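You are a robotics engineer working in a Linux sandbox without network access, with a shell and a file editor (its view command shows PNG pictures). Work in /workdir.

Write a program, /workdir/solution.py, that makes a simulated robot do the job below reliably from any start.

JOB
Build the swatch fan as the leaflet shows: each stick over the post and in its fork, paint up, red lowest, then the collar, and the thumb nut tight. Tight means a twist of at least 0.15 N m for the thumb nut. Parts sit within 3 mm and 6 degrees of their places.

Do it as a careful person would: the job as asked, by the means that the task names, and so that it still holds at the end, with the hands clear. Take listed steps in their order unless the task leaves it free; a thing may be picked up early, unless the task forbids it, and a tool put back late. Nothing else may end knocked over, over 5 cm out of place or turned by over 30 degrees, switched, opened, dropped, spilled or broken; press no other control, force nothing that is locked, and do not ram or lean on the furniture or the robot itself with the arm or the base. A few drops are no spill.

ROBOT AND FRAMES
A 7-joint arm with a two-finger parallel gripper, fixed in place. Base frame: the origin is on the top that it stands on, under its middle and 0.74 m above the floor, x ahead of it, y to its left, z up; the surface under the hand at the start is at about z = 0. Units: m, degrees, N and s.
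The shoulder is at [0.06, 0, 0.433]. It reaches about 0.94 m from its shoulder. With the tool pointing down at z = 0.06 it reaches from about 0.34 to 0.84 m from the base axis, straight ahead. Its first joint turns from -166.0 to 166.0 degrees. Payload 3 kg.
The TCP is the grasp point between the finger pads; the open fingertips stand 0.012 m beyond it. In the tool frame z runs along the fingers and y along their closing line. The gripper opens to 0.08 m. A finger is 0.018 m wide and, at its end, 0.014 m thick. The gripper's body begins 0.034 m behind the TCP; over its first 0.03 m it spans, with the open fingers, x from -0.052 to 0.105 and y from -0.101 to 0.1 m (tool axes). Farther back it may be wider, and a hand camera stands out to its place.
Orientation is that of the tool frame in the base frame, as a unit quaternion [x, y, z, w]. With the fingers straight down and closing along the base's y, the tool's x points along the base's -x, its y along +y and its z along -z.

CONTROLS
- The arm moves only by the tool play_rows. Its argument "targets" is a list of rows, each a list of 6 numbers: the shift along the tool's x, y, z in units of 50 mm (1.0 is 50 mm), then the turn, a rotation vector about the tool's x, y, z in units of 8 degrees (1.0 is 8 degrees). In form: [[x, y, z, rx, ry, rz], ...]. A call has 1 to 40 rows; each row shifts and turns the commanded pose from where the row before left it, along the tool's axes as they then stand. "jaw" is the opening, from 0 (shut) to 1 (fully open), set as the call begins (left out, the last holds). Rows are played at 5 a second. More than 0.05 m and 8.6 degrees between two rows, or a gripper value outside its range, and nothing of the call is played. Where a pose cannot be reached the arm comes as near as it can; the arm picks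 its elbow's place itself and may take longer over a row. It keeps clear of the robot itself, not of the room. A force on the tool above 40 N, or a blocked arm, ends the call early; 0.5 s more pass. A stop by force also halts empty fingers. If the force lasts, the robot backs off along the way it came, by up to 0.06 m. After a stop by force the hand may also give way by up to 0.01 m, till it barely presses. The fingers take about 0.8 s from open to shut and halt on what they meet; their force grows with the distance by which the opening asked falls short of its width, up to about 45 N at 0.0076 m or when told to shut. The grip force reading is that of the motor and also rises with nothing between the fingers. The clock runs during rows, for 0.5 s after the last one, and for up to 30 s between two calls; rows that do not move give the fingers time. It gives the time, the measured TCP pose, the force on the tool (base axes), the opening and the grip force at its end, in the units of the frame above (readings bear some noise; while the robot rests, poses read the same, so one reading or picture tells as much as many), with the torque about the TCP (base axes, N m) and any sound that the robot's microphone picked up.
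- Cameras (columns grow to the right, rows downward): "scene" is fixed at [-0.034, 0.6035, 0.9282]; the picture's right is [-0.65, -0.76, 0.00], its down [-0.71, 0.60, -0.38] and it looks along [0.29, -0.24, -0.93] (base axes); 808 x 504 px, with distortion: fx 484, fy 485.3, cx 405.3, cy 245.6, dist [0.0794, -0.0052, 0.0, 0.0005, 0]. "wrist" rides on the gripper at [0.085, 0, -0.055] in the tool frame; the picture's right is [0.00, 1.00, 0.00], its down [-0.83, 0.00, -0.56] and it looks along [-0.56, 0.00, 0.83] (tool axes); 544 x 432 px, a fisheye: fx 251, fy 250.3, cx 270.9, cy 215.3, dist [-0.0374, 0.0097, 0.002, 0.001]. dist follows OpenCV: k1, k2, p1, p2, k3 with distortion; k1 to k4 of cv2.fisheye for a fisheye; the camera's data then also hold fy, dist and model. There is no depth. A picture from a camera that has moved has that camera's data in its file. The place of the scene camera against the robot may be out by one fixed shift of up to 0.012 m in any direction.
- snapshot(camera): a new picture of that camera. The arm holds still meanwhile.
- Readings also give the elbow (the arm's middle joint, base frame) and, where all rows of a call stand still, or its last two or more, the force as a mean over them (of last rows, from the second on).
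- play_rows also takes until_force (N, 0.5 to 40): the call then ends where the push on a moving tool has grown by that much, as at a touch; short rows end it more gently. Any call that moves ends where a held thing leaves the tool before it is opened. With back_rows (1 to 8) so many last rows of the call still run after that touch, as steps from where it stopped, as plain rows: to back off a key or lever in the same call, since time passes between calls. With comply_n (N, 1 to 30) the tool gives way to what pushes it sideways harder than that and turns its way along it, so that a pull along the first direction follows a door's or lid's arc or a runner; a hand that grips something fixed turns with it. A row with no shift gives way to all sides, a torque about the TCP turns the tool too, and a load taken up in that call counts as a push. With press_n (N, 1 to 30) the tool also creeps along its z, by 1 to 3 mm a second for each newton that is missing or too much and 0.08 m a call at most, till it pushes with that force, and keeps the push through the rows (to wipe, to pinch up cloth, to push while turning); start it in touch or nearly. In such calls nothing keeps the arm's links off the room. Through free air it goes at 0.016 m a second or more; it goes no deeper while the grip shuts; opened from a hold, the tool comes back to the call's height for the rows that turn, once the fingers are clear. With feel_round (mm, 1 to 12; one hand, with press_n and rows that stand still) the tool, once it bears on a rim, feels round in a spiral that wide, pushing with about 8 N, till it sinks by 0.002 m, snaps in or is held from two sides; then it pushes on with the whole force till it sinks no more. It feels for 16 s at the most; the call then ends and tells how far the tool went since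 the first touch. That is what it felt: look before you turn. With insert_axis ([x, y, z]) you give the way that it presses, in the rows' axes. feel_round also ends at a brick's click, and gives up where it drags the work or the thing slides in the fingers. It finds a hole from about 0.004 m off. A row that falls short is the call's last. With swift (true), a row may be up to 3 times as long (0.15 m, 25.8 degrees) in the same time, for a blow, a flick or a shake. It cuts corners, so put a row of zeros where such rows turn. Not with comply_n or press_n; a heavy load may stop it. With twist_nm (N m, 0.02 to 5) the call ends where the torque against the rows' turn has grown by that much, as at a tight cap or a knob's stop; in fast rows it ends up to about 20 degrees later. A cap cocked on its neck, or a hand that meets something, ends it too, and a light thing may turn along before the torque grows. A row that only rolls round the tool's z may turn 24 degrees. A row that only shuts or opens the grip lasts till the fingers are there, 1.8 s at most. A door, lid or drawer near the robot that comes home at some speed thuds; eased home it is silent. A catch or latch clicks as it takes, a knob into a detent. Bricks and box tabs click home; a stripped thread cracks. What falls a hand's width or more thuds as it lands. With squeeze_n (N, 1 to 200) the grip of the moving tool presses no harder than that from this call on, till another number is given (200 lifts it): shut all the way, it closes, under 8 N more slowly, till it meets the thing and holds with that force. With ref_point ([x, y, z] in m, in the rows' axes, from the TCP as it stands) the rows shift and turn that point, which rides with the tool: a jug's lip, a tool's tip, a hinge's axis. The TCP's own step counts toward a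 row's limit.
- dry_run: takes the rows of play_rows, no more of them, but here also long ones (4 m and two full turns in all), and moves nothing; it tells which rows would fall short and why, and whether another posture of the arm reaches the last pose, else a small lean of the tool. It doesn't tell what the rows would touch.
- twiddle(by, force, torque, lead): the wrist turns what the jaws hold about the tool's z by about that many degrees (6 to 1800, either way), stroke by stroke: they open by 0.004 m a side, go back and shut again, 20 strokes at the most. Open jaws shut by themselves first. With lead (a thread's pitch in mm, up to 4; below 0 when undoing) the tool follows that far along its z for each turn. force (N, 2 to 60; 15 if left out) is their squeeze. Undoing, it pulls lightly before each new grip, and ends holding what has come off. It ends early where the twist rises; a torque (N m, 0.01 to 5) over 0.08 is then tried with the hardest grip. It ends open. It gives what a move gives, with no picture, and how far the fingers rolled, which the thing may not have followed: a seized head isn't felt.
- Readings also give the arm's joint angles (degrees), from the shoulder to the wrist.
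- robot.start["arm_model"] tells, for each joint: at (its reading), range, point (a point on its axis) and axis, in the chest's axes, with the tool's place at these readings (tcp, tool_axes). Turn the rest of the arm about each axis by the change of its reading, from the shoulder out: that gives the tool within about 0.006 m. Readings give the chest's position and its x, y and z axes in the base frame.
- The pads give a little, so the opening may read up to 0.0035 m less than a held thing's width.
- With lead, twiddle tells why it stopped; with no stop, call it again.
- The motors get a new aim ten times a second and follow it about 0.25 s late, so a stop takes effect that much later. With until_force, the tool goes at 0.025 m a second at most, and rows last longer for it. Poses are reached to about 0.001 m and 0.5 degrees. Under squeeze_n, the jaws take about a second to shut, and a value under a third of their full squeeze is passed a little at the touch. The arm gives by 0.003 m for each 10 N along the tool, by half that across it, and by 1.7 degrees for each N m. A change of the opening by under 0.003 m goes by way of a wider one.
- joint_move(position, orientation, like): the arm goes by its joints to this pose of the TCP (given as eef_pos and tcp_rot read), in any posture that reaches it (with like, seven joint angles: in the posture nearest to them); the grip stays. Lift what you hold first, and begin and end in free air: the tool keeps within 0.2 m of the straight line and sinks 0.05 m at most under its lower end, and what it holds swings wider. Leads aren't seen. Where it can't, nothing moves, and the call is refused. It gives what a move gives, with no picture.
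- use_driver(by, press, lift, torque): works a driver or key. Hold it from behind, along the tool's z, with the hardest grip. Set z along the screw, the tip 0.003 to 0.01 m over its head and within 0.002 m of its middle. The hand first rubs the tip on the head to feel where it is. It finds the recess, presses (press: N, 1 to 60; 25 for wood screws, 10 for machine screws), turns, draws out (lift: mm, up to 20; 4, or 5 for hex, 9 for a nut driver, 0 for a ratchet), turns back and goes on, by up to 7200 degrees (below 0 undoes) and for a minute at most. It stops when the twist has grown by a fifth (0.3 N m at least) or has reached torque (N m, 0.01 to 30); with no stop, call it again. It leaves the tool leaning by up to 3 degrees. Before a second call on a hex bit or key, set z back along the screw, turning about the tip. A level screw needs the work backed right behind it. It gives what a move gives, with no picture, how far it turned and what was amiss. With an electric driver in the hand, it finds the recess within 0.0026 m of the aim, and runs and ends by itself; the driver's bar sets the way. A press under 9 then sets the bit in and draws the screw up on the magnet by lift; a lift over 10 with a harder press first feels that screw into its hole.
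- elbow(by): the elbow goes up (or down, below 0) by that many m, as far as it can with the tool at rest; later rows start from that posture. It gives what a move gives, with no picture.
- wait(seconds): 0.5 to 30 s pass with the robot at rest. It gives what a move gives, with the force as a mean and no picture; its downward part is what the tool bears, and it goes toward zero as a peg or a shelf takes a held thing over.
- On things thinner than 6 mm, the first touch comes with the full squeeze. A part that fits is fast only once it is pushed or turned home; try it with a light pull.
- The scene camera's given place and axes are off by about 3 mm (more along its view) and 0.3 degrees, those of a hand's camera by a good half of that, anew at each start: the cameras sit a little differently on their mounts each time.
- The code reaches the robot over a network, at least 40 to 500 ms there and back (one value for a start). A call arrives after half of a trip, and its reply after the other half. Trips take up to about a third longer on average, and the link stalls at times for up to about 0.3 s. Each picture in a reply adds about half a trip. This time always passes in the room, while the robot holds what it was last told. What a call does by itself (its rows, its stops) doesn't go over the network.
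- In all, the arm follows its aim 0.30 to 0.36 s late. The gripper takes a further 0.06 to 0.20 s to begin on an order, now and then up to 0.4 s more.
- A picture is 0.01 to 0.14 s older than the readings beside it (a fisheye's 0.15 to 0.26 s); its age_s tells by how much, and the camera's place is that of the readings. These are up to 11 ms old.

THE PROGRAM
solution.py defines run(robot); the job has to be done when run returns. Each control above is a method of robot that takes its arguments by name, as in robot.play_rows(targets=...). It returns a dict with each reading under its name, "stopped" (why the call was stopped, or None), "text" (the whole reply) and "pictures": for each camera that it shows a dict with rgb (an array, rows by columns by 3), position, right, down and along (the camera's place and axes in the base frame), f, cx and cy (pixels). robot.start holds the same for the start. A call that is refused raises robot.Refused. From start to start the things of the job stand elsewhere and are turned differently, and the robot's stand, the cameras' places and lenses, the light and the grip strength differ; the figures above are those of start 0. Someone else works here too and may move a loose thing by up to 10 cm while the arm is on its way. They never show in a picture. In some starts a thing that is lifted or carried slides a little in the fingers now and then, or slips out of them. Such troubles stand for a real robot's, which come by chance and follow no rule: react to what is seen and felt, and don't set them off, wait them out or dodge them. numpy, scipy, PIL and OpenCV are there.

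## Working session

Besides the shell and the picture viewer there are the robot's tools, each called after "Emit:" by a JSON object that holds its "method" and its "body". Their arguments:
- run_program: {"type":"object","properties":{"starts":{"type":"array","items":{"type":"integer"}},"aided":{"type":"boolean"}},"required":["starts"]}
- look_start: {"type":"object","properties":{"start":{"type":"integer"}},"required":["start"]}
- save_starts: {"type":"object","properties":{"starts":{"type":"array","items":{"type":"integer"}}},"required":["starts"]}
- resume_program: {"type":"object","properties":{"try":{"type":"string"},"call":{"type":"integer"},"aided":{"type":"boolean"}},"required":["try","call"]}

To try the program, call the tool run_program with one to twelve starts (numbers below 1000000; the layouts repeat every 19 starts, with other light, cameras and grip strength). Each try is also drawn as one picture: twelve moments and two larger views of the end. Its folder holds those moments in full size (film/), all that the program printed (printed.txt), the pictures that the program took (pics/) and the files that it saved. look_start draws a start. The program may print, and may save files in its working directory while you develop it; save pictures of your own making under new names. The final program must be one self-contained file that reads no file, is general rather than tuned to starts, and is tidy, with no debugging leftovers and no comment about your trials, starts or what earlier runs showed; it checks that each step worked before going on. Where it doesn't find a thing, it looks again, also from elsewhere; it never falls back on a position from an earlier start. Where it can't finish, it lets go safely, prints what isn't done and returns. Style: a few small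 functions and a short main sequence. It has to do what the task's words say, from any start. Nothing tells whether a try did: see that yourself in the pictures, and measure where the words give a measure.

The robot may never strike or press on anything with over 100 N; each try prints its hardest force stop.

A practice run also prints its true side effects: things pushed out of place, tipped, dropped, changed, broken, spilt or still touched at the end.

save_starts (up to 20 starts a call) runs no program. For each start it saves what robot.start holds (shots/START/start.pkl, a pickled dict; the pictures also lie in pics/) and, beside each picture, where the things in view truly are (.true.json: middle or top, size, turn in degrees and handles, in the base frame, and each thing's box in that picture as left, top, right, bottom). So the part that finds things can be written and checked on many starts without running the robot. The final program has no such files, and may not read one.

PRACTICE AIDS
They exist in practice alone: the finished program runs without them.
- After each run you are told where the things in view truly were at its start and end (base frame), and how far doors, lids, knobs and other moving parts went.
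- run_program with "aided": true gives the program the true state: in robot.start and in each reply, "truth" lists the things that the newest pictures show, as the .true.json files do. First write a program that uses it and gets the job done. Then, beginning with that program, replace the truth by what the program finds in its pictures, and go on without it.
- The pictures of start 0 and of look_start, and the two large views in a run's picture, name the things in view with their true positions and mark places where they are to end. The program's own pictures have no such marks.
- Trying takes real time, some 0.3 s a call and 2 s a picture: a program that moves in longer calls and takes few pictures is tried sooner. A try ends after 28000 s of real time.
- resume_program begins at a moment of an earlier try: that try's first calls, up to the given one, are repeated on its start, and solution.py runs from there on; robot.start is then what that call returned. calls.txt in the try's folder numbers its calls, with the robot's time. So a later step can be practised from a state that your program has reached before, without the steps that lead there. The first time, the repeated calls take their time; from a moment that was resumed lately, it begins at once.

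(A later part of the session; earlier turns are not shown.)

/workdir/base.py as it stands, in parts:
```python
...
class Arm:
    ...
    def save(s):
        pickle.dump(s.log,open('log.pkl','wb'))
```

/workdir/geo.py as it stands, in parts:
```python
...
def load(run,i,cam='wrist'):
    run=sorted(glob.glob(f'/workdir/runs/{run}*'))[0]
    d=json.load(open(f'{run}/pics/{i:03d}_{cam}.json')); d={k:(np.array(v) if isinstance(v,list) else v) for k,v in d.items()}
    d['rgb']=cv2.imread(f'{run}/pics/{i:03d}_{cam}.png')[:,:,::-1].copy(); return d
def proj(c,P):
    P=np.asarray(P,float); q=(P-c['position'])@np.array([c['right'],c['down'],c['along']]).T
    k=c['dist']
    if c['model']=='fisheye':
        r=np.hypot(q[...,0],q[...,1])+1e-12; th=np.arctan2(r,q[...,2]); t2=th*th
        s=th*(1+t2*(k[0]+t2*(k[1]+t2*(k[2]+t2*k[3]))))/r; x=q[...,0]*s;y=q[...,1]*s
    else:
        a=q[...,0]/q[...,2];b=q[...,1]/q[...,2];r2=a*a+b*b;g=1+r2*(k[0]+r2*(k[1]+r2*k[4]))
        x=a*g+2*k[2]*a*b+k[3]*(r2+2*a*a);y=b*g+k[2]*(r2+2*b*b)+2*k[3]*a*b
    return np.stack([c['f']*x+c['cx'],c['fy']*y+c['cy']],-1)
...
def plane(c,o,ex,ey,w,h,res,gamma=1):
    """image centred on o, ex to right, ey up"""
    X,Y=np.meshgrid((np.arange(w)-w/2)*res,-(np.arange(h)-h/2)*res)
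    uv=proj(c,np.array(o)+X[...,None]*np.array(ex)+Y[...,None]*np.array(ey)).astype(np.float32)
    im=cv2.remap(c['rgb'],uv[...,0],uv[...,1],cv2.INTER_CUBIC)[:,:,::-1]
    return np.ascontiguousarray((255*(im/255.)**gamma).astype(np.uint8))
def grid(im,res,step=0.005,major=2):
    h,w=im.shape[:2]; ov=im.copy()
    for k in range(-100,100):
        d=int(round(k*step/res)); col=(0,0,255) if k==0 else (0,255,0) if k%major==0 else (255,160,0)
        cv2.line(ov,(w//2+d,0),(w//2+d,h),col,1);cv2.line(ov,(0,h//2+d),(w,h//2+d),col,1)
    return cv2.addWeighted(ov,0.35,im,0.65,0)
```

```bash
cd /workdir; cat > cal0.py <<'E'
from geo import *
from scipy.optimize import least_squares
from scipy.ndimage import map_coordinates, gaussian_filter1d
import pickle
def corr(c,m):
    c=dict(c);A=np.array([c['right'],c['down'],c['along']]).T
    c['position']=c['position']+A@m[:3]*1e-3;A=A@Rot.from_rotvec(np.radians(m[3:6])).as_matrix()
    c['right'],c['down'],c['along']=A.T
    if len(m)>6: c['f']=c['f']*(1+m[6]/100);c['fy']=c['fy']*(1+m[6]/100);c['cx']=c['cx']+m[7];c['cy']=c['cy']+m[8]
    return c
def edges(c,ch,P,N,k=3):
    uv=proj(c,P);T=np.cross([0,0,1],N);t=proj(c,P+T*1e-4)-uv;n=np.stack([t[:,1],-t[:,0]],1);n/=np.linalg.norm(n,axis=1,keepdims=True)
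    n*=np.sign(((proj(c,P+N*1e-4)-uv)*n).sum(1))[:,None]
    s=np.arange(-k-1,k+1.01,.1);q=uv[:,None]+s[None,:,None]*n[:,None]
    pr=map_coordinates(ch,[q[...,1],q[...,0]],order=3);g=-gaussian_filter1d(pr,6,axis=1,order=1)*10
    j=g[:,10:-10].argmax(1)+10;st=g[np.arange(len(j)),j]
    ok=(j>10)&(j<len(s)-11)&(np.hypot(uv[:,0]-271,uv[:,1]-215)<255)&(uv[:,1]>5)&(uv[:,1]<275)
    return uv+s[j,None]*n,n,st*ok
if __name__=='__main__':
  ids=[2,14,16,19,21,23,26,28,34,36,40,48,10,12]
  C={i:load('002',i) for i in ids}
  ys=[.243,.691,.335,.783,.197,.645,.737,.289]
  x=np.zeros(9+8); x[9:]=[0,0,30,70,4.5,3.3,0,0]
  def model(x):
    out=[]
    a=np.radians(np.arange(0,360,30));cn=np.stack([np.cos(a),np.sin(a),0*a],1)
    for y in ys:
        o=np.array([.265+x[9]*1e-3,y,.021+x[10]*1e-3])
        out.append(('lum',o+cn*x[14]*1e-3,-cn))
        P=[];N=[]
        for s in np.linspace(33,67,6):
            for g in(1,-1):P.append([s,g*x[13],0]);N.append([0,g,0])
        for t in(-2,0,2):
            P+=[[x[11],t,0],[x[12],t,0]];N+=[[-1,0,0],[1,0,0]]
        out.append(('min',o+np.array(P)*1e-3,np.array(N,float)))
    return out
  for it in range(4):
    obs=[]
    for i,c in C.items():
        f=c['rgb'].astype(float);ch={'lum':f.mean(2),'min':-f.min(2)};cc=corr(c,x[:9])
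        for j,(k,P,N) in enumerate(model(x)):
            if np.linalg.norm(P[0]-c['position'])>.25 or (c['position'][2]-.02)/np.linalg.norm(P[0]-c['position'])<.55: continue
            e,n,st=edges(cc,ch[k],P,N,[6,3,2,2][it]);ok=st>6
            if ok.any():obs.append((i,j,ok,e[ok],n[ok],k))
    def res(x):
        M=model(x);cc={i:corr(c,x[:9]) for i,c in C.items()}
        return np.concatenate([((proj(cc[i],M[j][1][ok])-e)*n).sum(1)+x[15+(k=='min')] for i,j,ok,e,n,k in obs]+[[x[10]*100]])
    r=least_squares(res,x,loss='soft_l1',f_scale=.3);x=r.x;print(x.round(2),len(r.fun),np.median(abs(r.fun)))
  print(np.sqrt(np.diag(np.linalg.inv(r.jac.T@r.jac))).round(2)*.2)
  np.save('m8.npy',x[:9])
E
python3 cal0.py
```

```text
[-1.790e+00 -2.160e+00 -3.200e-01  6.000e-02 -7.700e-01 -1.600e-01
  1.000e-01 -3.340e+00  2.200e-01 -1.020e+00 -0.000e+00  2.963e+01
  7.044e+01  4.800e+00  3.110e+00  3.100e-01 -7.900e-01] 508 0.40144605975870734
[-1.89 -2.29  0.08  0.08 -0.63 -0.12 -0.11 -2.74  0.14 -1.2  -0.   29.68
 70.42  4.77  3.44  0.32 -0.74] 503 0.32503347385590375
[-1.89 -2.27  0.12  0.09 -0.63 -0.11 -0.11 -2.71  0.1  -1.18 -0.   29.68
 70.41  4.77  3.44  0.31 -0.73] 502 0.32601844215805637
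[-1.88 -2.3   0.11  0.08 -0.61 -0.11 -0.12 -2.66  0.12 -1.21 -0.   29.68
 70.42  4.77  3.45  0.32 -0.73] 502 0.32442099087181314
[0.032 0.114 0.092 0.048 0.13  0.012 0.04  0.54  0.172 0.106 0.002 0.048
 0.078 0.042 0.03  0.046 0.048]
```

```bash
cd /workdir; cat > /tmp/a.py <<'E'
import sys; sys.path.insert(0,'/workdir')
from cal0 import *
m=np.load('m8.npy');L=lambda i:corr(load('002',i),m)
ex=np.array([0,-1,0]);ey=np.array([1,0,0]);ez=np.array([0,0,1])
def tri(obs):
    A=np.zeros((3,3));b=np.zeros(3);Ls=[]
    for i,(x,y) in obs:
        c=L(i); x%=816;y%=648
        uv=[543-((x+.5)/1.5-.5),431-((y+.5)/1.5-.5)]
        d=ray(c,uv)[0];M=np.eye(3)-np.outer(d,d);A+=M;b+=M@c['position'];Ls.append((M,c['position']))
    P=np.linalg.solve(A,b);return P.round(4),[float(round(1000*np.linalg.norm(M@(P-p)),1)) for M,p in Ls]
print('posttop',tri([(16,(1212,477)),(19,(430,1095)),(26,(1198,1088)),(28,(405,231)),(30,(1220,82))]))
print('FR',tri([(16,(1485,527)),(19,(573,949)),(28,(633,352)),(2,(520,461))]))
print('FL',tri([(16,(953,524)),(26,(1058,948)),(28,(180,352)),(2,(291,461))]))
print('BL',tri([(16,(1020,271)),(26,(1285,856)),(19,(92,1167)),(2,(305,341))]))
print('BR',tri([(16,(1420,272)),(26,(1541,1167)),(19,(351,858)),(2,(505,342))]))
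post=np.array([0.32,0.49,0])
a=grid(plane(L(30),post+[0,0,0.045],ex,ez,400,600,0.0001,0.7),0.0001)
b=grid(plane(L(28),post+[0,0,0.045],ex,ez,400,600,0.0001,0.7),0.0001)
c=grid(plane(L(16),post+[0,0,0.034],ex,ey,400,600,0.0001,0.7),0.0001)
d=grid(plane(L(16),post+[0,0,0.068],ex,ey,400,600,0.00005,0.7),0.00005,0.001,5)
def fork(i,ang,r):
    e=np.radians(ang);dr=np.cos(e)*ey-np.sin(e)*ex
    return grid(plane(L(i),post+dr*r+[0,0,0.045],np.cross(dr,ez),ez,400,600,0.0001,0.5),0.0001)
cv2.imwrite('/workdir/v/a.png',np.vstack([np.hstack([a,b,c,d]),np.hstack([fork(26,70,.081),fork(30,10,.081),fork(16,10,.081),fork(19,-70,.081)])]))
cv2.imwrite('/workdir/v/b.png',grid(plane(L(16),post+[0.04,0,0.024],ex,ey,1500,950,0.00015,0.5),0.00015))
E
python3 /tmp/a.py
```

```text
posttop (array([0.3189, 0.4903, 0.0671]), [0.7, 0.8, 1.3, 1.0, 0.9])
FR (array([0.2941, 0.3854, 0.0239]), [0.4, 0.6, 0.8, 0.7])
FL (array([0.2941, 0.5937, 0.024 ]), [0.4, 0.6, 0.4, 0.9])
BL (array([0.4251, 0.5962, 0.0213]), [0.3, 1.2, 0.7, 0.9])
BR (array([0.4235, 0.3848, 0.0222]), [0.8, 1.7, 0.8, 0.8])
```

View /workdir/v/a.png

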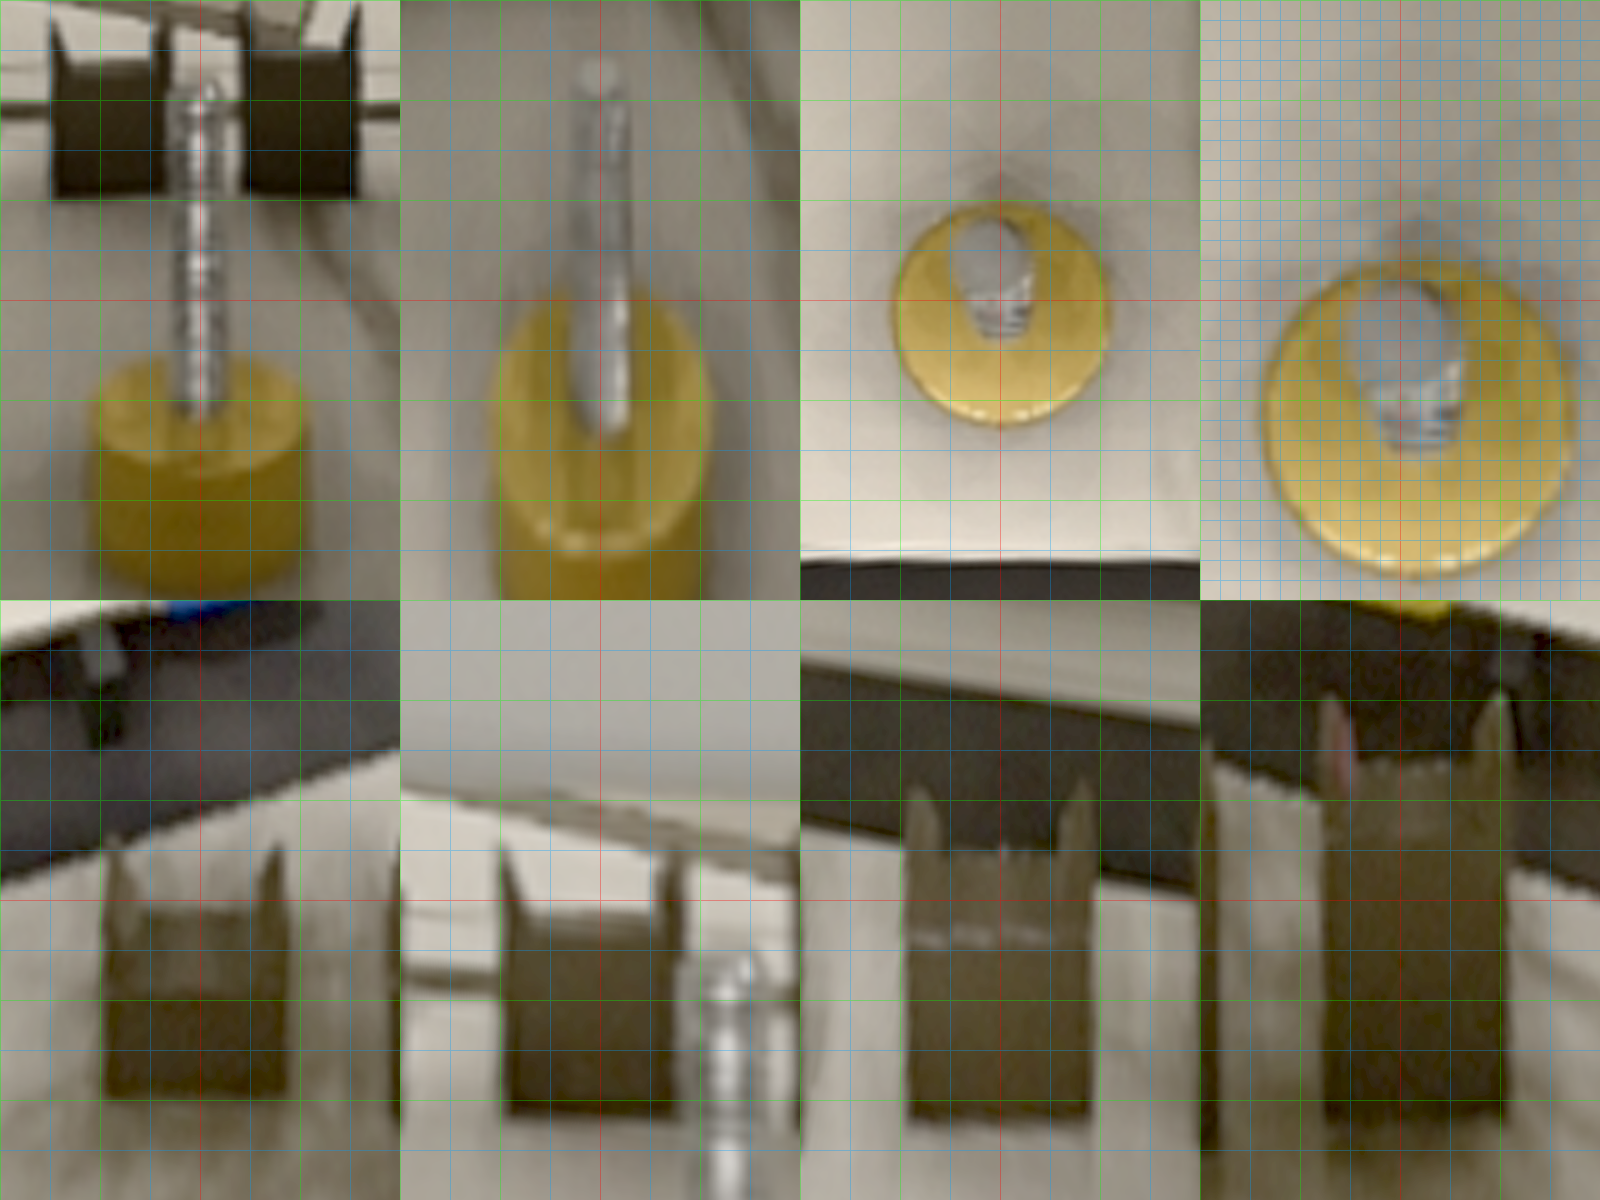

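View /workdir/v/b.png

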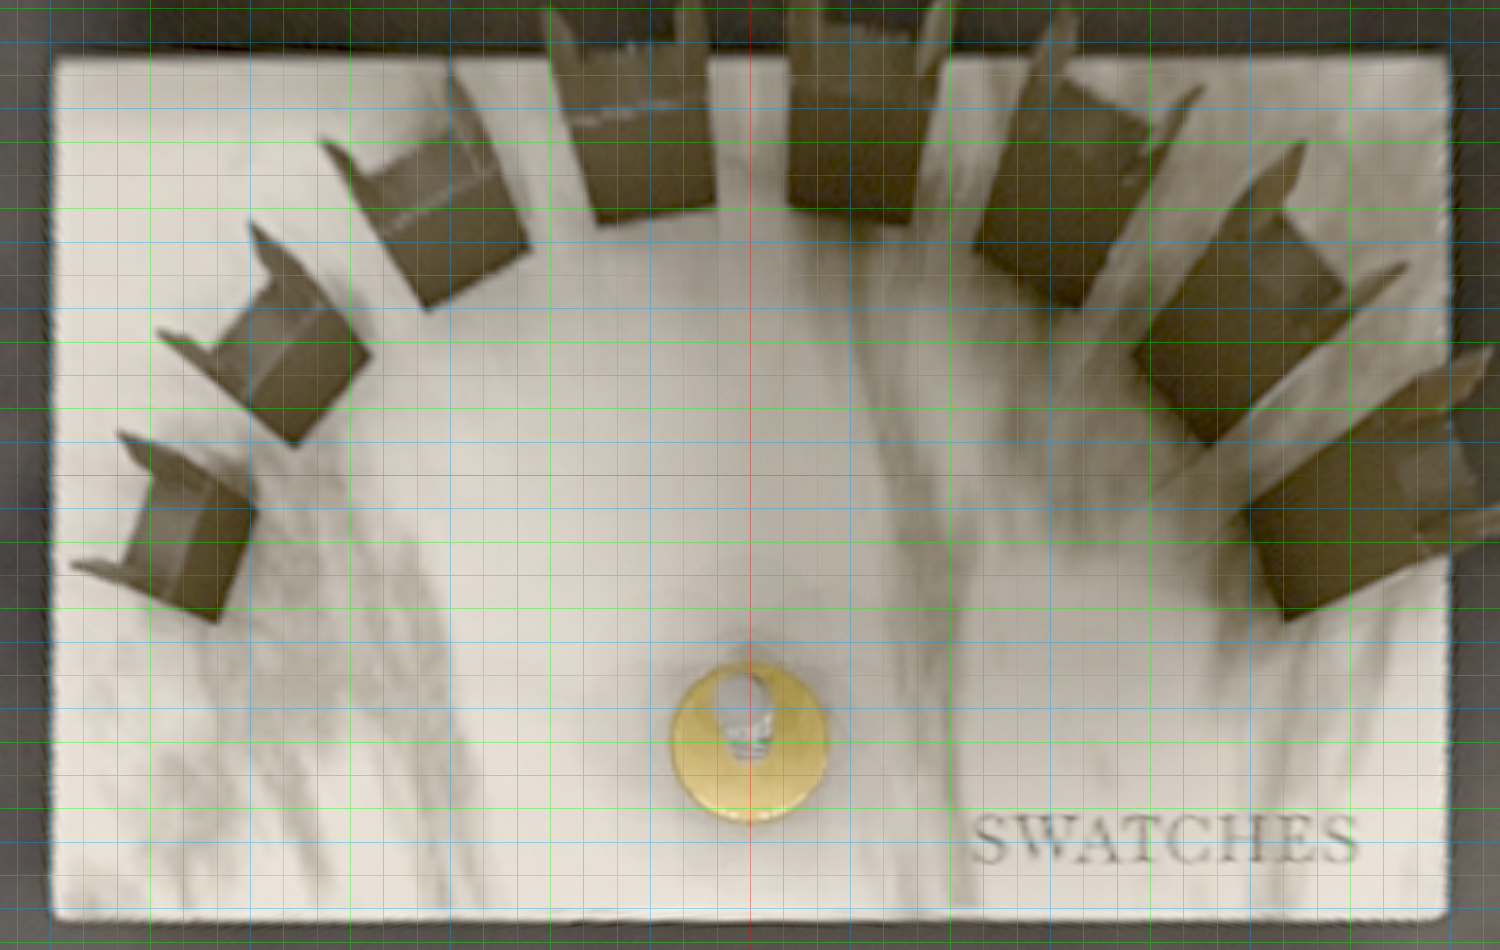

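```bash
cd /workdir; cat > base.py <<'E'
import pickle
import numpy as np, cv2
from scipy.spatial.transform import Rotation as Rot
np.set_printoptions(suppress=True,linewidth=200)
def down(yaw):
    a=np.radians(yaw); x=np.array([np.cos(a),np.sin(a),0]); z=np.array([0,0,-1.])
    return np.column_stack([x,np.cross(z,x),z])
class Arm:
    def __init__(s,robot):
        s.r=robot; s.take(robot.start); s.log=[]; s.sync()
    def sync(s): s.cp,s.cR=s.p.copy(),s.R.copy()
    def take(s,rep):
        s.rep=rep; s.p=np.array(rep['eef_pos']); s.R=Rot.from_quat(rep['tcp_rot']).as_matrix(); return rep
    def rows(s,p,R,step=0.04,turn=8):
        p0=s.cp; R0=s.cR
        rv=Rot.from_matrix(R0.T@R).as_rotvec(); d=np.array(p)-p0
        n=max(1,int(np.ceil(max(np.linalg.norm(d)/step,np.degrees(np.linalg.norm(rv))/turn))))
        out=[]
        for i in range(n):
            Ri=R0@Rot.from_rotvec(rv*i/n).as_matrix()
            out.append(list(Ri.T@d/n/0.05)+list(np.degrees(rv)/n/8))
        return [[float(v) for v in r] for r in out]
    def go(s,p,R=None,step=0.04,hold=0,tag='',**kw):
        R=s.cR if R is None else R; p=np.array(p,float)
        rows=s.rows(p,R,step)+[[0]*6]*hold
        for i in range(0,len(rows),40):
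            rep=s.take(s.r.play_rows(targets=rows[i:i+40],**kw))
            if rep['stopped']: break
        s.cp,s.cR=p.copy(),R
        if rep['stopped']: s.cp[2]=s.p[2]
        print(tag or 'go',np.round(s.p*1000,1),'err',np.round((s.p-p)*1000,1),np.round(np.degrees(Rot.from_matrix(R.T@s.R).as_rotvec()),2),rep.get('mean force',rep['contact_force']),rep['width'],(rep['stopped'] or '')[:60],rep['time'])
        return rep
    def snap(s,tag='',cam='wrist',name=None):
        rep=s.r.snapshot(camera=cam); s.log.append((tag,rep['pictures'][cam],{k:v for k,v in s.rep.items() if k!='pictures'},rep.get('truth')))
        for t in rep.get('truth',[]):
            if name and t['name'].startswith(name): print('   TRUE',tag,t['name'],t['centre'],t['yaw'],t['tilt'],t['foot_top_z'])
        return rep
    def save(s):
        pickle.dump(s.log,open('log.pkl','wb'))
E
cat base.py > solution.py; cat >> solution.py <<'E'
def run(robot):
    a=Arm(robot)
    try: job(robot,a)
    finally: a.save()
def job(robot,a):
    T={t['name']:t for t in robot.start['truth']}
    c=np.array(T['swatch stand']['centre']); yaw=T['swatch stand']['yaw']; c[2]=0
    B=Rot.from_euler('z',yaw,degrees=True).as_matrix()
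    W=lambda u,v,z: c+B@np.array([u,v-0.04,z])
    R0=down(yaw-90); Z=np.array([0,0,1.])
    a.go(W(0,-0.02,0.3),R0,hold=2); a.snap('over')
    for d,r,z in ((0,0.06,0.18),(70,0.08,0.10),(0,0.08,0.10),(-70,0.08,0.10),(0,0.01,0.09)):
        R=down(yaw-90+d); a.go(W(0,0,z)-R[:,0]*r,R,hold=2); a.snap('cal')
    S=0.040
    for k,n in enumerate('red orange yellow green teal blue purple pink'.split()):
        print('==',n)
        p=np.array(T[n+' swatch stick']['centre']); p[2]=0; g=p+R0[:,0]*(0.061-S)
        a.go(g+Z*0.10,R0,jaw=0.35)
        a.go(g+Z*0.05,R0,hold=2); a.snap('pre '+n)
        a.go(g+Z*0.028,R0,step=0.006)
        a.go(a.cp,R0,jaw=0,hold=2,tag='shut'); depth=0.018-a.p[2]; sx=R0[:,0]@(p+R0[:,0]*0.061-a.p)
        a.go(g+Z*0.10,R0,step=0.015,hold=2); a.snap('held '+n,name=n)
        R=down(yaw-90+70-20*k); q=W(0,0,0)-R[:,0]*sx
        a.go(q+Z*0.10,R)
        a.go(q+Z*(0.071-depth),R,step=0.008,hold=2); a.snap('over '+n,name=n)
        r=a.go(q+Z*(0.060-depth),R,step=0.001,until_force=3,tag='ins'); a.snap('ins '+n,name=n)
        if r['stopped']:
            r=a.take(robot.play_rows(targets=[[0]*6]*5,press_n=3,feel_round=2)); print(r['text']); a.sync(); a.snap('felt '+n,name=n)
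        r=a.go(q+Z*(0.034+k*0.0026-depth),R,step=0.002,until_force=5,tag='down')
        a.go(a.cp,hold=3); a.snap('down '+n,name=n)
        a.go(a.cp,jaw=0.25,hold=2)
        a.go(q+Z*0.10,R,step=0.015,hold=2); a.snap('left '+n,name=n)
    for n,zg in (('gold collar',0.0195),('thumb nut',0.022)):
        print('==',n)
        g=np.array(T[n]['centre']); g[2]=0
        a.go(g+Z*0.10-R0[:,0]*0.05,R0,jaw=0.6,hold=2); a.snap('pre '+n)
        a.go(g+Z*0.06,R0,hold=2); a.snap('pre '+n)
        a.go(g+Z*zg,R0,step=0.006)
        a.go(a.cp,R0,jaw=0,hold=2,tag='shut'); depth=0.006-a.p[2]; sx=R0[:,0]@(g-a.p)
        a.go(g+Z*0.10,R0,step=0.015,hold=2); a.snap('held '+n,name=n)
        q=W(0,0,0)-R0[:,0]*sx
        a.go(q+Z*0.10)
        a.go(q+Z*(0.071-depth),step=0.008,hold=2); a.snap('over '+n,name=n)
        r=a.go(q+Z*(0.050-depth),step=0.001,until_force=4,tag='ins'); a.snap('ins '+n,name=n)
        r=a.take(robot.play_rows(targets=[[0]*6]*5,press_n=5,feel_round=2)); print(r['text']); a.sync(); a.snap('felt '+n,name=n)
        if n=='thumb nut':
            for i in range(3):
                r=a.take(robot.twiddle(by=1800,force=15,torque=0.25,lead=1.0)); print(r['text']); a.sync(); a.snap('tw',name=n)
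                if r['stopped']: break
        a.go(a.cp,jaw=0.5,hold=2)
        a.go(q+Z*0.12,step=0.015,hold=2); a.snap('left '+n,name=n)
E
```

```text
(no output)
```

Emit:
{"method": "run_program", "body": {"starts": [8], "aided": true}}

```text
start 8: the program crashed; ended at 208 s after 145 calls; force stops 0; side effects: none; picture: runs/004_start8/film.png
truly, at the start (base frame, m): red swatch stick middle [0.326, 0.243, 0.021], turned -90.0 degrees; orange swatch stick middle [0.326, 0.691, 0.021], turned -90.0 degrees; yellow swatch stick middle [0.326, 0.335, 0.021], turned -90.0 degrees; green swatch stick middle [0.326, 0.783, 0.021], turned -90.0 degrees; teal swatch stick middle [0.326, 0.197, 0.021], turned -90.0 degrees; blue swatch stick middle [0.326, 0.645, 0.021], turned -90.0 degrees; purple swatch stick middle [0.326, 0.737, 0.021], turned -90.0 degrees; pink swatch stick middle [0.326, 0.289, 0.021], turned -90.0 degrees; gold collar middle [0.191, 0.594, 0.01], turned -175.0 degrees; thumb nut middle [0.208, 0.421, 0.015], turned -153.0 degrees; black work board middle [0.315, 0.49, 0.009], turned -90.0 degrees; swatch stand middle [0.36, 0.49, 0.037], turned -90.0 degrees
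truly, at the end (base frame, m): red swatch stick middle [0.34, 0.547, 0.039], turned -20.0 degrees; orange swatch stick middle [0.359, 0.538, 0.041], turned -40.0 degrees; yellow swatch stick middle [0.373, 0.521, 0.043], turned -60.0 degrees; green swatch stick middle [0.326, 0.783, 0.021], turned -90.0 degrees; teal swatch stick middle [0.326, 0.197, 0.021], turned -90.0 degrees; blue swatch stick middle [0.326, 0.645, 0.021], turned -90.0 degrees; purple swatch stick middle [0.326, 0.737, 0.021], turned -90.0 degrees; pink swatch stick middle [0.326, 0.289, 0.021], turned -90.0 degrees; gold collar middle [0.191, 0.594, 0.01], turned -175.0 degrees; thumb nut middle [0.208, 0.421, 0.015], turned -153.0 degrees; swatch stand middle [0.36, 0.49, 0.037], turned -90.0 degrees; pink towel middle [0.362, 0.021, 0.027], its own corners [[0.31, 0.113, 0.003], [0.399, 0.018, 0.003], [0.282, -0.066, 0.006], [0.418, 0.134, 0.003]], 21% lying open; black work board middle [0.315, 0.49, 0.009], turned -90.0 degrees; leaflet middle [0.595, 0.467, 0.133], turned -91.0 degrees
0.0001  182.3
   TRUE held purple purple swatch stick [0.326, 0.737, 0.021] -90.0 0 [0.018, 0.023]
go [368.3 426.9 152.5] err [ 19.  -28.2  52.5] [-0.11  0.3  -2.82] [0.5, 0.0, -0.7] 0.0001  184.9
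go [370.  427.4 184.5] err [ 20.7 -27.7  51.5] [ 0.1   0.21 -2.87] [-0.08, -0.06, 0.1] 0.0001  187.1
   TRUE over purple purple swatch stick [0.326, 0.737, 0.021] -90.0 0 [0.018, 0.023]
ins [369.  428.  173.7] err [ 19.7 -27.1  51.7] [ 0.15  0.31 -2.87] [0.7, -0.2, -0.1] 0.0001  190.5
   TRUE ins purple purple swatch stick [0.326, 0.737, 0.021] -90.0 0 [0.018, 0.023]
down [370.  428.2 164.2] err [ 20.7 -26.9  52.6] [ 0.1   0.21 -2.87] [0.1, -0.1, 0.5] 0.0001  192.8
go [370.  428.2 164.3] err [ 20.7 -26.9  52.7] [ 0.1   0.21 -2.87] [0.05, -0.09, -0.05] 0.0001  194.4
   TRUE down purple purple swatch stick [0.326, 0.737, 0.021] -90.0 0 [0.018, 0.023]
go [369.9 428.2 164.3] err [ 20.6 -26.9  52.7] [ 0.1   0.21 -2.87] [0.12, -0.13, 0.04] 0.02  196.4
go [370.  428.2 152.9] err [ 20.7 -26.9  52.9] [ 0.1   0.21 -2.87] [0.16, -0.16, -0.03] 0.02  197.8
   TRUE left purple purple swatch stick [0.326, 0.737, 0.021] -90.0 0 [0.018, 0.023]
== pink
go [334.2 260.9 151.4] err [ 29.2 -28.1  51.4] [-0.34 -0.   -2.75] [0.3, -0.1, 0.8] 0.0277  200.3
go [334.7 259.8 102.4] err [ 29.7 -29.2  52.4] [-0.23 -0.   -2.64] [0.31, 0.19, -0.35] 0.0277  201.9
go [334.5 259.6  80.6] err [ 29.5 -29.4  52.6] [-0.23 -0.   -2.64] [-0.8, -0.4, 0.2] 0.0277  203.7
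shut [334.5 259.6  80.5] err [ 29.5 -29.4  52.5] [-0.23 -0.   -3.21] [0.01, 0.08, -0.09] 0.0  205.5
go [333.4 259.6 152.3] err [ 28.4 -29.4  52.3] [-0.23 -0.   -3.21] [-0.26, -0.54, 0.16] 0.0  207.7
   TRUE held pink pink swatch stick [0.326, 0.289, 0.021] -90.0 0 [0.018, 0.023]
Traceback (most recent call last):
  File "solution.py", line 42, in run
    try: job(robot,a)
         ~~~^^^^^^^^^
  File "solution.py", line 61, in job
    a.go(g+Z*0.10,R0,step=0.015,hold=2); a.snap('held '+n,name=n)
                                         ~~~~~~^^^^^^^^^^^^^^^^^^
  File "solution.py", line 36, in snap
    if name and t['name'].startswith(name): print('   TRUE',tag,t['name'],t['centre'],t['yaw'],t['tilt'],t['foot_top_z'])
                                                                                      ~^^^^^^^
KeyError: 'yaw'
```

```bash
cd /workdir; grep -v -E '^(go|chest|elbow|joint|tcp_rot|time)' runs/004*/printed.txt | cut -c1-260
```

```text
== red
shut [305.2 242.9  27.9] err [ 0.2 -0.1 -0.1] [0.11 0.   0.  ] [0.1, 0.0, 0.18] 0.0105  25.0
   TRUE held red red swatch stick [0.326, 0.243, 0.092] -90.0 1 [0.09, 0.095]
   TRUE over red red swatch stick [0.341, 0.546, 0.074] -20.0 1 [0.071, 0.077]
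ins [333.4 527.7  68.8] err [-0.3 -0.1 -1.1] [-0.09 -0.07 -0.05] [-0.3, -0.1, 0.6] 0.0105  35.1
   TRUE ins red red swatch stick [0.34, 0.547, 0.062] -20.0 1 [0.059, 0.065]
down [333.2 527.9  45.3] err [-0.5  0.1  1.4] [-0.09 -0.07 -0.05] [-0.8, -0.2, 0.3] 0.0105 stopped in row 13: the force on the tool changed by as much  38.8
   TRUE down red red swatch stick [0.34, 0.547, 0.039] -20.0 1 [0.036, 0.041]
   TRUE left red red swatch stick [0.34, 0.547, 0.039] -20.0 0 [0.036, 0.041]
== orange
shut [304.6 690.8  28.5] err [-0.4 -0.2  0.5] [ 0.23  0.23 -0.23] [0.03, -0.15, 0.0] 0.0107  52.4
   TRUE held orange orange swatch stick [0.326, 0.691, 0.092] -90.0 0 [0.089, 0.095]
   TRUE over orange orange swatch stick [0.358, 0.536, 0.073] -40.0 1 [0.069, 0.077]
ins [345.  520.1  71. ] err [-0.5 -0.2  0.5] [-0.05  0.1  -0.05] [0.4, 0.7, 0.7] 0.0107  62.0
   TRUE ins orange orange swatch stick [0.359, 0.536, 0.062] -40.0 1 [0.058, 0.066]
down [345.7 521.   50.9] err [0.2 0.7 3.8] [-0.05  0.1   0.1 ] [-0.4, 0.3, 0.3] 0.0107 stopped in row 12: the force on the tool changed by as much  65.5
   TRUE down orange orange swatch stick [0.36, 0.537, 0.042] -40.0 1 [0.037, 0.046]
   TRUE left orange orange swatch stick [0.36, 0.537, 0.041] -40.0 0 [0.038, 0.044]
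== yellow
shut [305.7 335.1  27.5] err [ 0.7  0.1 -0.5] [ 0.11  0.23 -0.11] [-0.07, -0.04, 0.03] 0.0109  78.6
   TRUE held yellow yellow swatch stick [0.326, 0.335, 0.094] -90.0 0 [0.091, 0.097]
   TRUE over yellow yellow swatch stick [0.373, 0.519, 0.074] -60.0 0 [0.071, 0.077]
ins [355.2 510.3  68.8] err [-0.  -0.  -0.7] [-0.08 -0.14  0.09] [-0.7, 1.5, 0.5] 0.0109  87.9
   TRUE ins yellow yellow swatch stick [0.373, 0.52, 0.062] -60.0 0 [0.06, 0.065]
down [355.4 511.1  53.2] err [0.2 0.8 4.5] [-0.08 -0.14  0.09] [0.2, -0.1, 0.7] 0.0109 stopped in row 11: the force on the tool changed by as much  91.2
   TRUE down yellow yellow swatch stick [0.373, 0.52, 0.047] -60.0 0 [0.044, 0.049]
   TRUE left yellow yellow swatch stick [0.373, 0.521, 0.043] -60.0 0 [0.041, 0.046]
== green
shut [308.5 752.4  80.7] err [  3.5 -30.6  52.7] [ 0.    0.   -2.75] [0.11, -0.1, 0.16] 0.0002  103.9
   TRUE held green green swatch stick [0.326, 0.783, 0.021] -90.0 0 [0.018, 0.023]
   TRUE over green green swatch stick [0.326, 0.783, 0.021] -90.0 0 [0.018, 0.023]
ins [380.8 470.1 174.9] err [ 18.  -27.5  52.2] [-0.1  -0.12 -3.21] [-0.2, 0.0, -0.5] 0.0002  114.5
   TRUE ins green green swatch stick [0.326, 0.783, 0.021] -90.0 0 [0.018, 0.023]
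down [381.1 470.3 156. ] err [ 18.3 -27.3  51.5] [-0.1  -0.12 -3.21] [0.3, -0.5, -0.5] 0.0002  117.5
   TRUE down green green swatch stick [0.326, 0.783, 0.021] -90.0 0 [0.018, 0.023]
   TRUE left green green swatch stick [0.326, 0.783, 0.021] -90.0 0 [0.018, 0.023]
== teal
shut [338.7 167.7  79.8] err [ 33.7 -29.3  51.8] [ 0.   -0.23 -2.98] [0.21, -0.26, 0.15] 0.0  130.3
   TRUE held teal teal swatch stick [0.326, 0.197, 0.021] -90.0 0 [0.018, 0.023]
   TRUE over teal teal swatch stick [0.326, 0.197, 0.021] -90.0 0 [0.018, 0.023]
ins [412.1 451.6 174.1] err [ 19.5 -25.6  52.3] [-0.21  0.25 -2.89] [0.1, 0.0, 0.1] 0.0  140.6
   TRUE ins teal teal swatch stick [0.326, 0.197, 0.021] -90.0 0 [0.018, 0.023]
down [411.9 451.  157.9] err [ 19.3 -26.2  51.7] [-0.09  0.24 -2.89] [0.5, -0.4, 0.3] 0.0  143.2
   TRUE down teal teal swatch stick [0.326, 0.197, 0.021] -90.0 0 [0.018, 0.023]
   TRUE left teal teal swatch stick [0.326, 0.197, 0.021] -90.0 0 [0.018, 0.023]
== blue
shut [316.4 615.2  79. ] err [ 11.4 -29.8  51. ] [-0.11  0.11 -2.75] [0.09, -0.08, -0.04] 0.0  155.6
   TRUE held blue blue swatch stick [0.326, 0.645, 0.021] -90.0 0 [0.018, 0.023]
   TRUE over blue blue swatch stick [0.326, 0.645, 0.021] -90.0 0 [0.018, 0.023]
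ins [384.3 437.4 173.9] err [ 19.8 -26.9  52.9] [-0.22  0.06 -2.93] [0.5, -0.5, 0.4] 0.0  165.3
   TRUE ins blue blue swatch stick [0.326, 0.645, 0.021] -90.0 0 [0.018, 0.023]
down [384.8 437.7 160.2] err [ 20.3 -26.6  52.2] [-0.22  0.06 -2.93] [0.5, 0.1, 0.5] 0.0  167.7
   TRUE down blue blue swatch stick [0.326, 0.645, 0.021] -90.0 0 [0.018, 0.023]
   TRUE left blue blue swatch stick [0.326, 0.645, 0.021] -90.0 0 [0.018, 0.023]
== purple
shut [310.6 706.5  80. ] err [  5.6 -30.5  52. ] [ 0.    0.   -2.98] [0.02, 0.03, 0.21] 0.0001  180.1
   TRUE held purple purple swatch stick [0.326, 0.737, 0.021] -90.0 0 [0.018, 0.023]
   TRUE over purple purple swatch stick [0.326, 0.737, 0.021] -90.0 0 [0.018, 0.023]
ins [369.  428.  173.7] err [ 19.7 -27.1  51.7] [ 0.15  0.31 -2.87] [0.7, -0.2, -0.1] 0.0001  190.5
   TRUE ins purple purple swatch stick [0.326, 0.737, 0.021] -90.0 0 [0.018, 0.023]
down [370.  428.2 164.2] err [ 20.7 -26.9  52.6] [ 0.1   0.21 -2.87] [0.1, -0.1, 0.5] 0.0001  192.8
   TRUE down purple purple swatch stick [0.326, 0.737, 0.021] -90.0 0 [0.018, 0.023]
   TRUE left purple purple swatch stick [0.326, 0.737, 0.021] -90.0 0 [0.018, 0.023]
== pink
shut [334.5 259.6  80.5] err [ 29.5 -29.4  52.5] [-0.23 -0.   -3.21] [0.01, 0.08, -0.09] 0.0  205.5
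   TRUE held pink pink swatch stick [0.326, 0.289, 0.021] -90.0 0 [0.018, 0.023]
Traceback (most recent call last):
  File "solution.py", line 42, in run
    try: job(robot,a)
         ~~~^^^^^^^^^
  File "solution.py", line 61, in job
    a.go(g+Z*0.10,R0,step=0.015,hold=2); a.snap('held '+n,name=n)
                                         ~~~~~~^^^^^^^^^^^^^^^^^^
  File "solution.py", line 36, in snap
    if name and t['name'].startswith(name): print('   TRUE',tag,t['name'],t['centre'],t['yaw'],t['tilt'],t['foot_top_z'])
                                                                                      ~^^^^^^^
KeyError: 'yaw'
```

```bash
cd /workdir; cat > ml.py <<'E'
import sys,cv2,numpy as np,glob,pickle
# ml.py run scale ncols idx...
run,sc,nc=sys.argv[1],float(sys.argv[2]),int(sys.argv[3])
log=pickle.load(open(sorted(glob.glob(f'runs/{run}*'))[0]+'/log.pkl','rb'))
if len(sys.argv)==4: print([(i,l[0]) for i,l in enumerate(log)]); sys.exit()
ims=[]
for i in sys.argv[4:]:
    l=log[int(i)]; im=l[1]['rgb'][:,:,::-1]
    if l[1]['model']=='fisheye': im=im[::-1,::-1]
    im=cv2.resize(im,(int(544*sc),int(432*sc)),interpolation=cv2.INTER_CUBIC if sc>1 else cv2.INTER_AREA)
    cv2.putText(im,i+' '+l[0],(5,20),0,0.6,(0,255,255),2); ims.append(im)
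while len(ims)%nc: ims.append(ims[0]*0)
cv2.imwrite(f'v/a.png',np.vstack([np.hstack(ims[i:i+nc]) for i in range(0,len(ims),nc)]))
E
python3 ml.py 004 1 3 7 8 10 20 22 23; grep -A3 '== green' runs/004*/printed.txt; python3 -c "
import pickle
log=pickle.load(open('runs/004_start8/log.pkl','rb'))
print(log[24][2])"
```

```text
== green
go [309.2 756.3 100.3] err [  4.2 -26.7   0.3] [-0.11 -0.   -2.75] [-0.5, 0.1, 0.5] 0.0276  99.5
go [309.3 754.5  91.5] err [  4.3 -28.5  41.5] [ 0.    0.   -2.75] [0.3, 0.0, 0.4] 0.0276  100.5
go [308.6 752.4  80.7] err [  3.6 -30.6  52.7] [ 0.    0.   -2.75] [-0.1, 0.5, 0.0] 0.0276  102.1
{'stopped': None, 'text': "time: 100.5\neef_pos: [0.3093, 0.7545, 0.0915]\ntcp_rot: [-0.024, 1.0, 0.0, 0.0]\ncontact_force: [0.3, 0.0, 0.4]\nft_torque: [0.02, 0.04, -0.01]\nwidth: 0.0276\nfinger_force: 0.1\njoint angles: [72.4, 86.2, -2.6, 26.7, 2.8, 67.1, 68.4]\nelbow: [0.162, 0.3054, 0.3711]\nout of reach, approached as far as the arm can: row 1 (row 1: the arm is stretched; short by 0.016 m and 0.0 degrees)\njoints allow a turn about the tool's z of: [50.0, -280.0]\nchest position: [-0.0, 0.0, 0.433]\nchest axes: [[1.0, 0.0, 0.0], [0.0, 1.0, 0.0], [0.0, 0.0, 1.0]]", 'time': 100.5, 'eef_pos': [0.3093, 0.7545, 0.0915], 'tcp_rot': [-0.024, 1.0, 0.0, 0.0], 'contact_force': [0.3, 0.0, 0.4], 'ft_torque': [0.02, 0.04, -0.01], 'width': 0.0276, 'finger_force': 0.1, 'joint angles': [72.4, 86.2, -2.6, 26.7, 2.8, 67.1, 68.4], 'elbow': [0.162, 0.3054, 0.3711], 'out of reach, approached as far as the arm can': 'row 1 (row 1: the arm is stretched; short by 0.016 m and 0.0 degrees)', "joints allow a turn about the tool's z of": [50.0, -280.0], 'chest position': [-0.0, 0.0, 0.433], 'chest axes': [[1.0, 0.0, 0.0], [0.0, 1.0, 0.0], [0.0, 0.0, 1.0]], 'truth': [{'name': 'red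 swatch stick', 'centre': [0.34, 0.547, 0.039], 'size': [0.018, 0.14, 0.005], 'yaw': -20.0, 'tilt': 0, 'foot_top_z': [0.036, 0.041]}, {'name': 'orange swatch stick', 'centre': [0.359, 0.538, 0.041], 'size': [0.018, 0.14, 0.005], 'yaw': -40.0, 'tilt': 0, 'foot_top_z': [0.038, 0.044]}, {'name': 'yellow swatch stick', 'centre': [0.373, 0.521, 0.043], 'size': [0.018, 0.14, 0.005], 'yaw': -60.0, 'tilt': 0, 'foot_top_z': [0.041, 0.046]}, {'name': 'green swatch stick', 'centre': [0.326, 0.783, 0.021], 'size': [0.018, 0.14, 0.005], 'yaw': -90.0, 'tilt': 0, 'foot_top_z': [0.018, 0.023]}, {'name': 'teal swatch stick', 'centre': [0.326, 0.197, 0.021], 'size': [0.018, 0.14, 0.005], 'yaw': -90.0, 'tilt': 0, 'foot_top_z': [0.018, 0.023]}, {'name': 'blue swatch stick', 'centre': [0.326, 0.645, 0.021], 'size': [0.018, 0.14, 0.005], 'yaw': -90.0, 'tilt': 0, 'foot_top_z': [0.018, 0.023]}, {'name': 'purple swatch stick', 'centre': [0.326, 0.737, 0.021], 'size': [0.018, 0.14, 0.005], 'yaw': -90.0, 'tilt': 0, 'foot_top_z': [0.018, 0.023]}, {'name': 'pink swatch stick', 'centre': [0.326, 0.289, 0.021], 'size': [0.018, 0.14, 0.005], 'yaw': -90.0, 'tilt': 0, 'foot_top_z': [0.018, 0.023]}, {'name': 'gold collar', 'centre': [0.191, 0.594, 0.01], 'size': [0.022, 0.022, 0.008], 'yaw': -175.0, 'tilt': 0, 'foot_top_z': [0.006, 0.014]}, {'name': 'thumb nut', 'centre': [0.208, 0.421, 0.015], 'size': [0.026, 0.026, 0.017], 'yaw': -153.0, 'tilt': 0, 'foot_top_z': [0.006, 0.023]}, {'name': 'black work board', 'centre': [0.315, 0.49, 0.009], 'size': [0.66, 0.31, 0.018], 'yaw': -90.0, 'tilt': 0, 'foot_top_z': [0.0, 0.018]}, {'name': 'swatch stand', 'centre': [0.36, 0.49, 0.037], 'size': [0.21, 0.13, 0.062], 'yaw': -90.0, 'tilt': 0, 'foot_top_z': [0.006, 0.068]}, {'name': 'leaflet', 'centre': [0.595, 0.467,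 0.133], 'size': [0.42, 0.193, 0.265], 'yaw': -91.0, 'tilt': 0, 'foot_top_z': [0.0, 0.265]}]}
```

View /workdir/v/a.png

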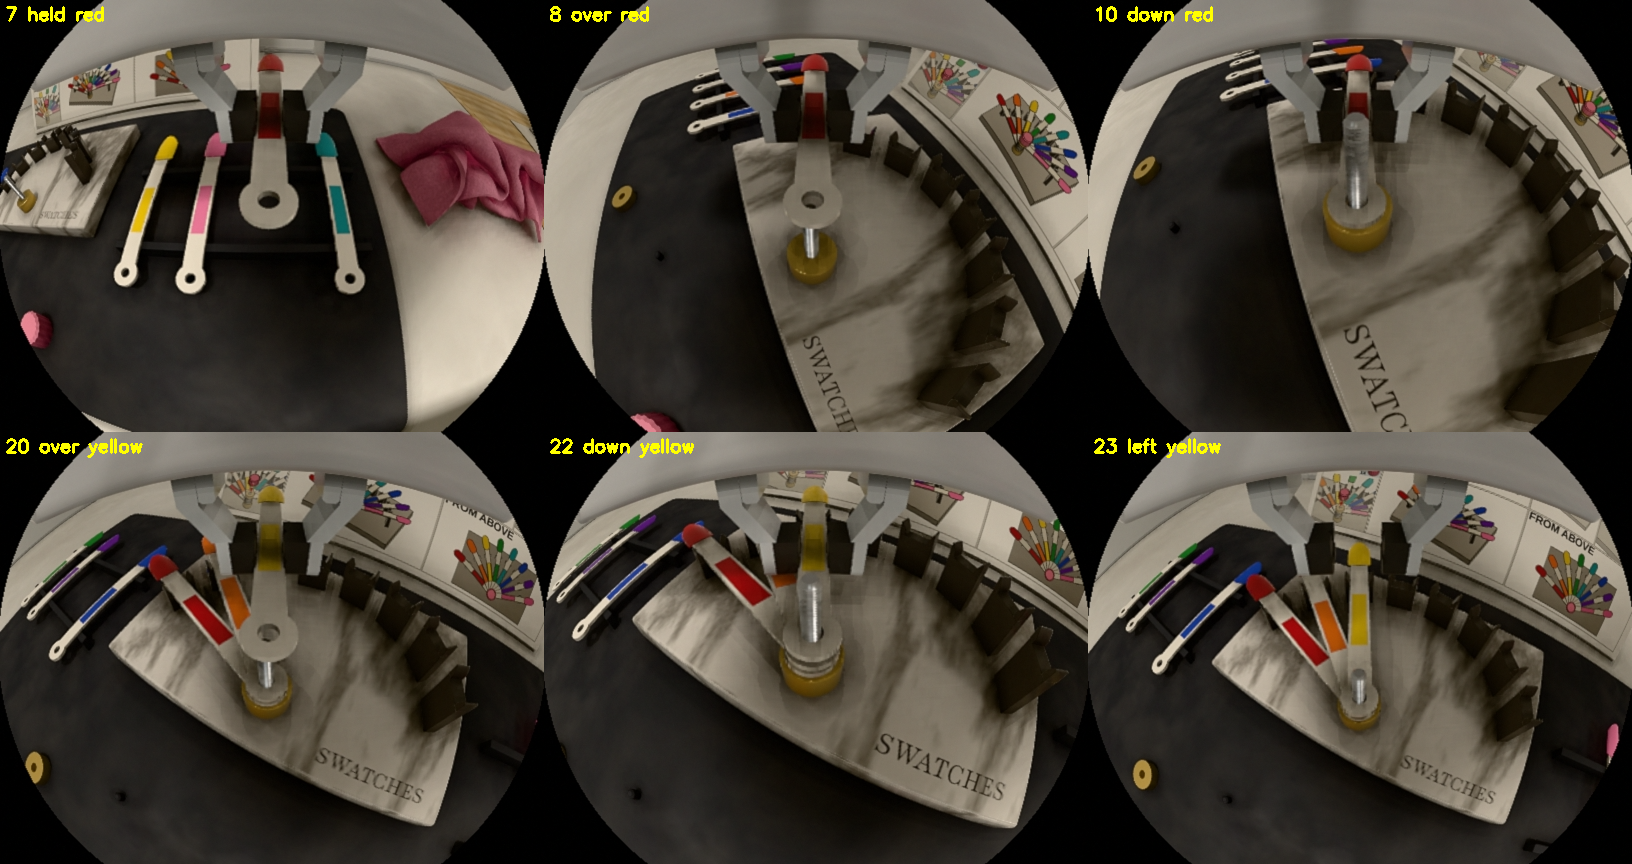

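```bash
cd /workdir; awk '$2>92 && $2<101' runs/004*/calls.txt; python3 - <<'E'
s=open('solution.py').read()
s=s.replace("if name and t['name'].startswith(name)","if name and 'yaw' in t and t['name'].startswith(name)")
s=s.replace("    T={t['name']:t for t in robot.start['truth']}\n","    T={t['name']:t for t in robot.snapshot(camera='scene')['truth']}; T['swatch stand']={'centre':[.36,.49,0],'yaw':-90}\n    for n,y in zip('green teal blue purple pink'.split(),(.783,.197,.645,.737,.289)): T[n+' swatch stick']={'centre':[.326,y,0]}\n    T['gold collar']={'centre':[.191,.594,0]};T['thumb nut']={'centre':[.208,.421,0]}\n")
i=s.index("    a.go(W(0,-0.02,0.3)");j=s.index("    S=0.040")
s=s[:i]+s[j:]
s=s.replace("""        print('==',n)
        p=np.array(T[n+' swatch stick']['centre']); p[2]=0; g=p+R0[:,0]*(0.061-S)
""","""        if k<3: continue
        print('==',n)
        p=np.array(T[n+' swatch stick']['centre']); p[2]=0; g=p+R0[:,0]*(0.061-S)
        if n=='green':
            RL=Rot.from_euler('x',18,degrees=True).as_matrix()@R0; t=g+Z*0.0192-RL[:,2]*0.009
            a.go(t-RL[:,2]*0.08,RL,jaw=0.27)
            a.go(t-RL[:,2]*0.02,RL,hold=2); a.snap('leanpre',name=n)
            a.go(t,RL,step=0.004,until_force=4,tag='lean')
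            a.go(a.cp,jaw=0,hold=2,tag='shut'); a.snap('leanshut',name=n)
            a.go(t+Z*0.015,step=0.005,hold=2,tag='up'); a.snap('leanup',name=n)
            sh=np.array([0,-0.092,0])
            a.go(t+Z*0.015+sh,step=0.02,hold=2); a.snap('leanover',name=n)
            a.go(t-Z*0.002+sh,step=0.002,until_force=3,tag='set'); a.snap('leanset',name=n)
            a.go(a.cp,jaw=0.27,hold=2)
            a.go(t+sh-RL[:,2]*0.05,hold=2); a.snap('leanleft',name=n)
            p=p+sh;g=g+sh
""")
s=s.replace("0.034+k*0.0026","0.036+k*0.0024")
open('solution.py','w').write(s)
E
```

```text
62 92.8 s play_rows
63 92.9 s snapshot
64 94.6 s play_rows
65 96.6 s play_rows
66 96.8 s snapshot
67 99.5 s play_rows
68 100.5 s play_rows
69 100.6 s snapshot
```

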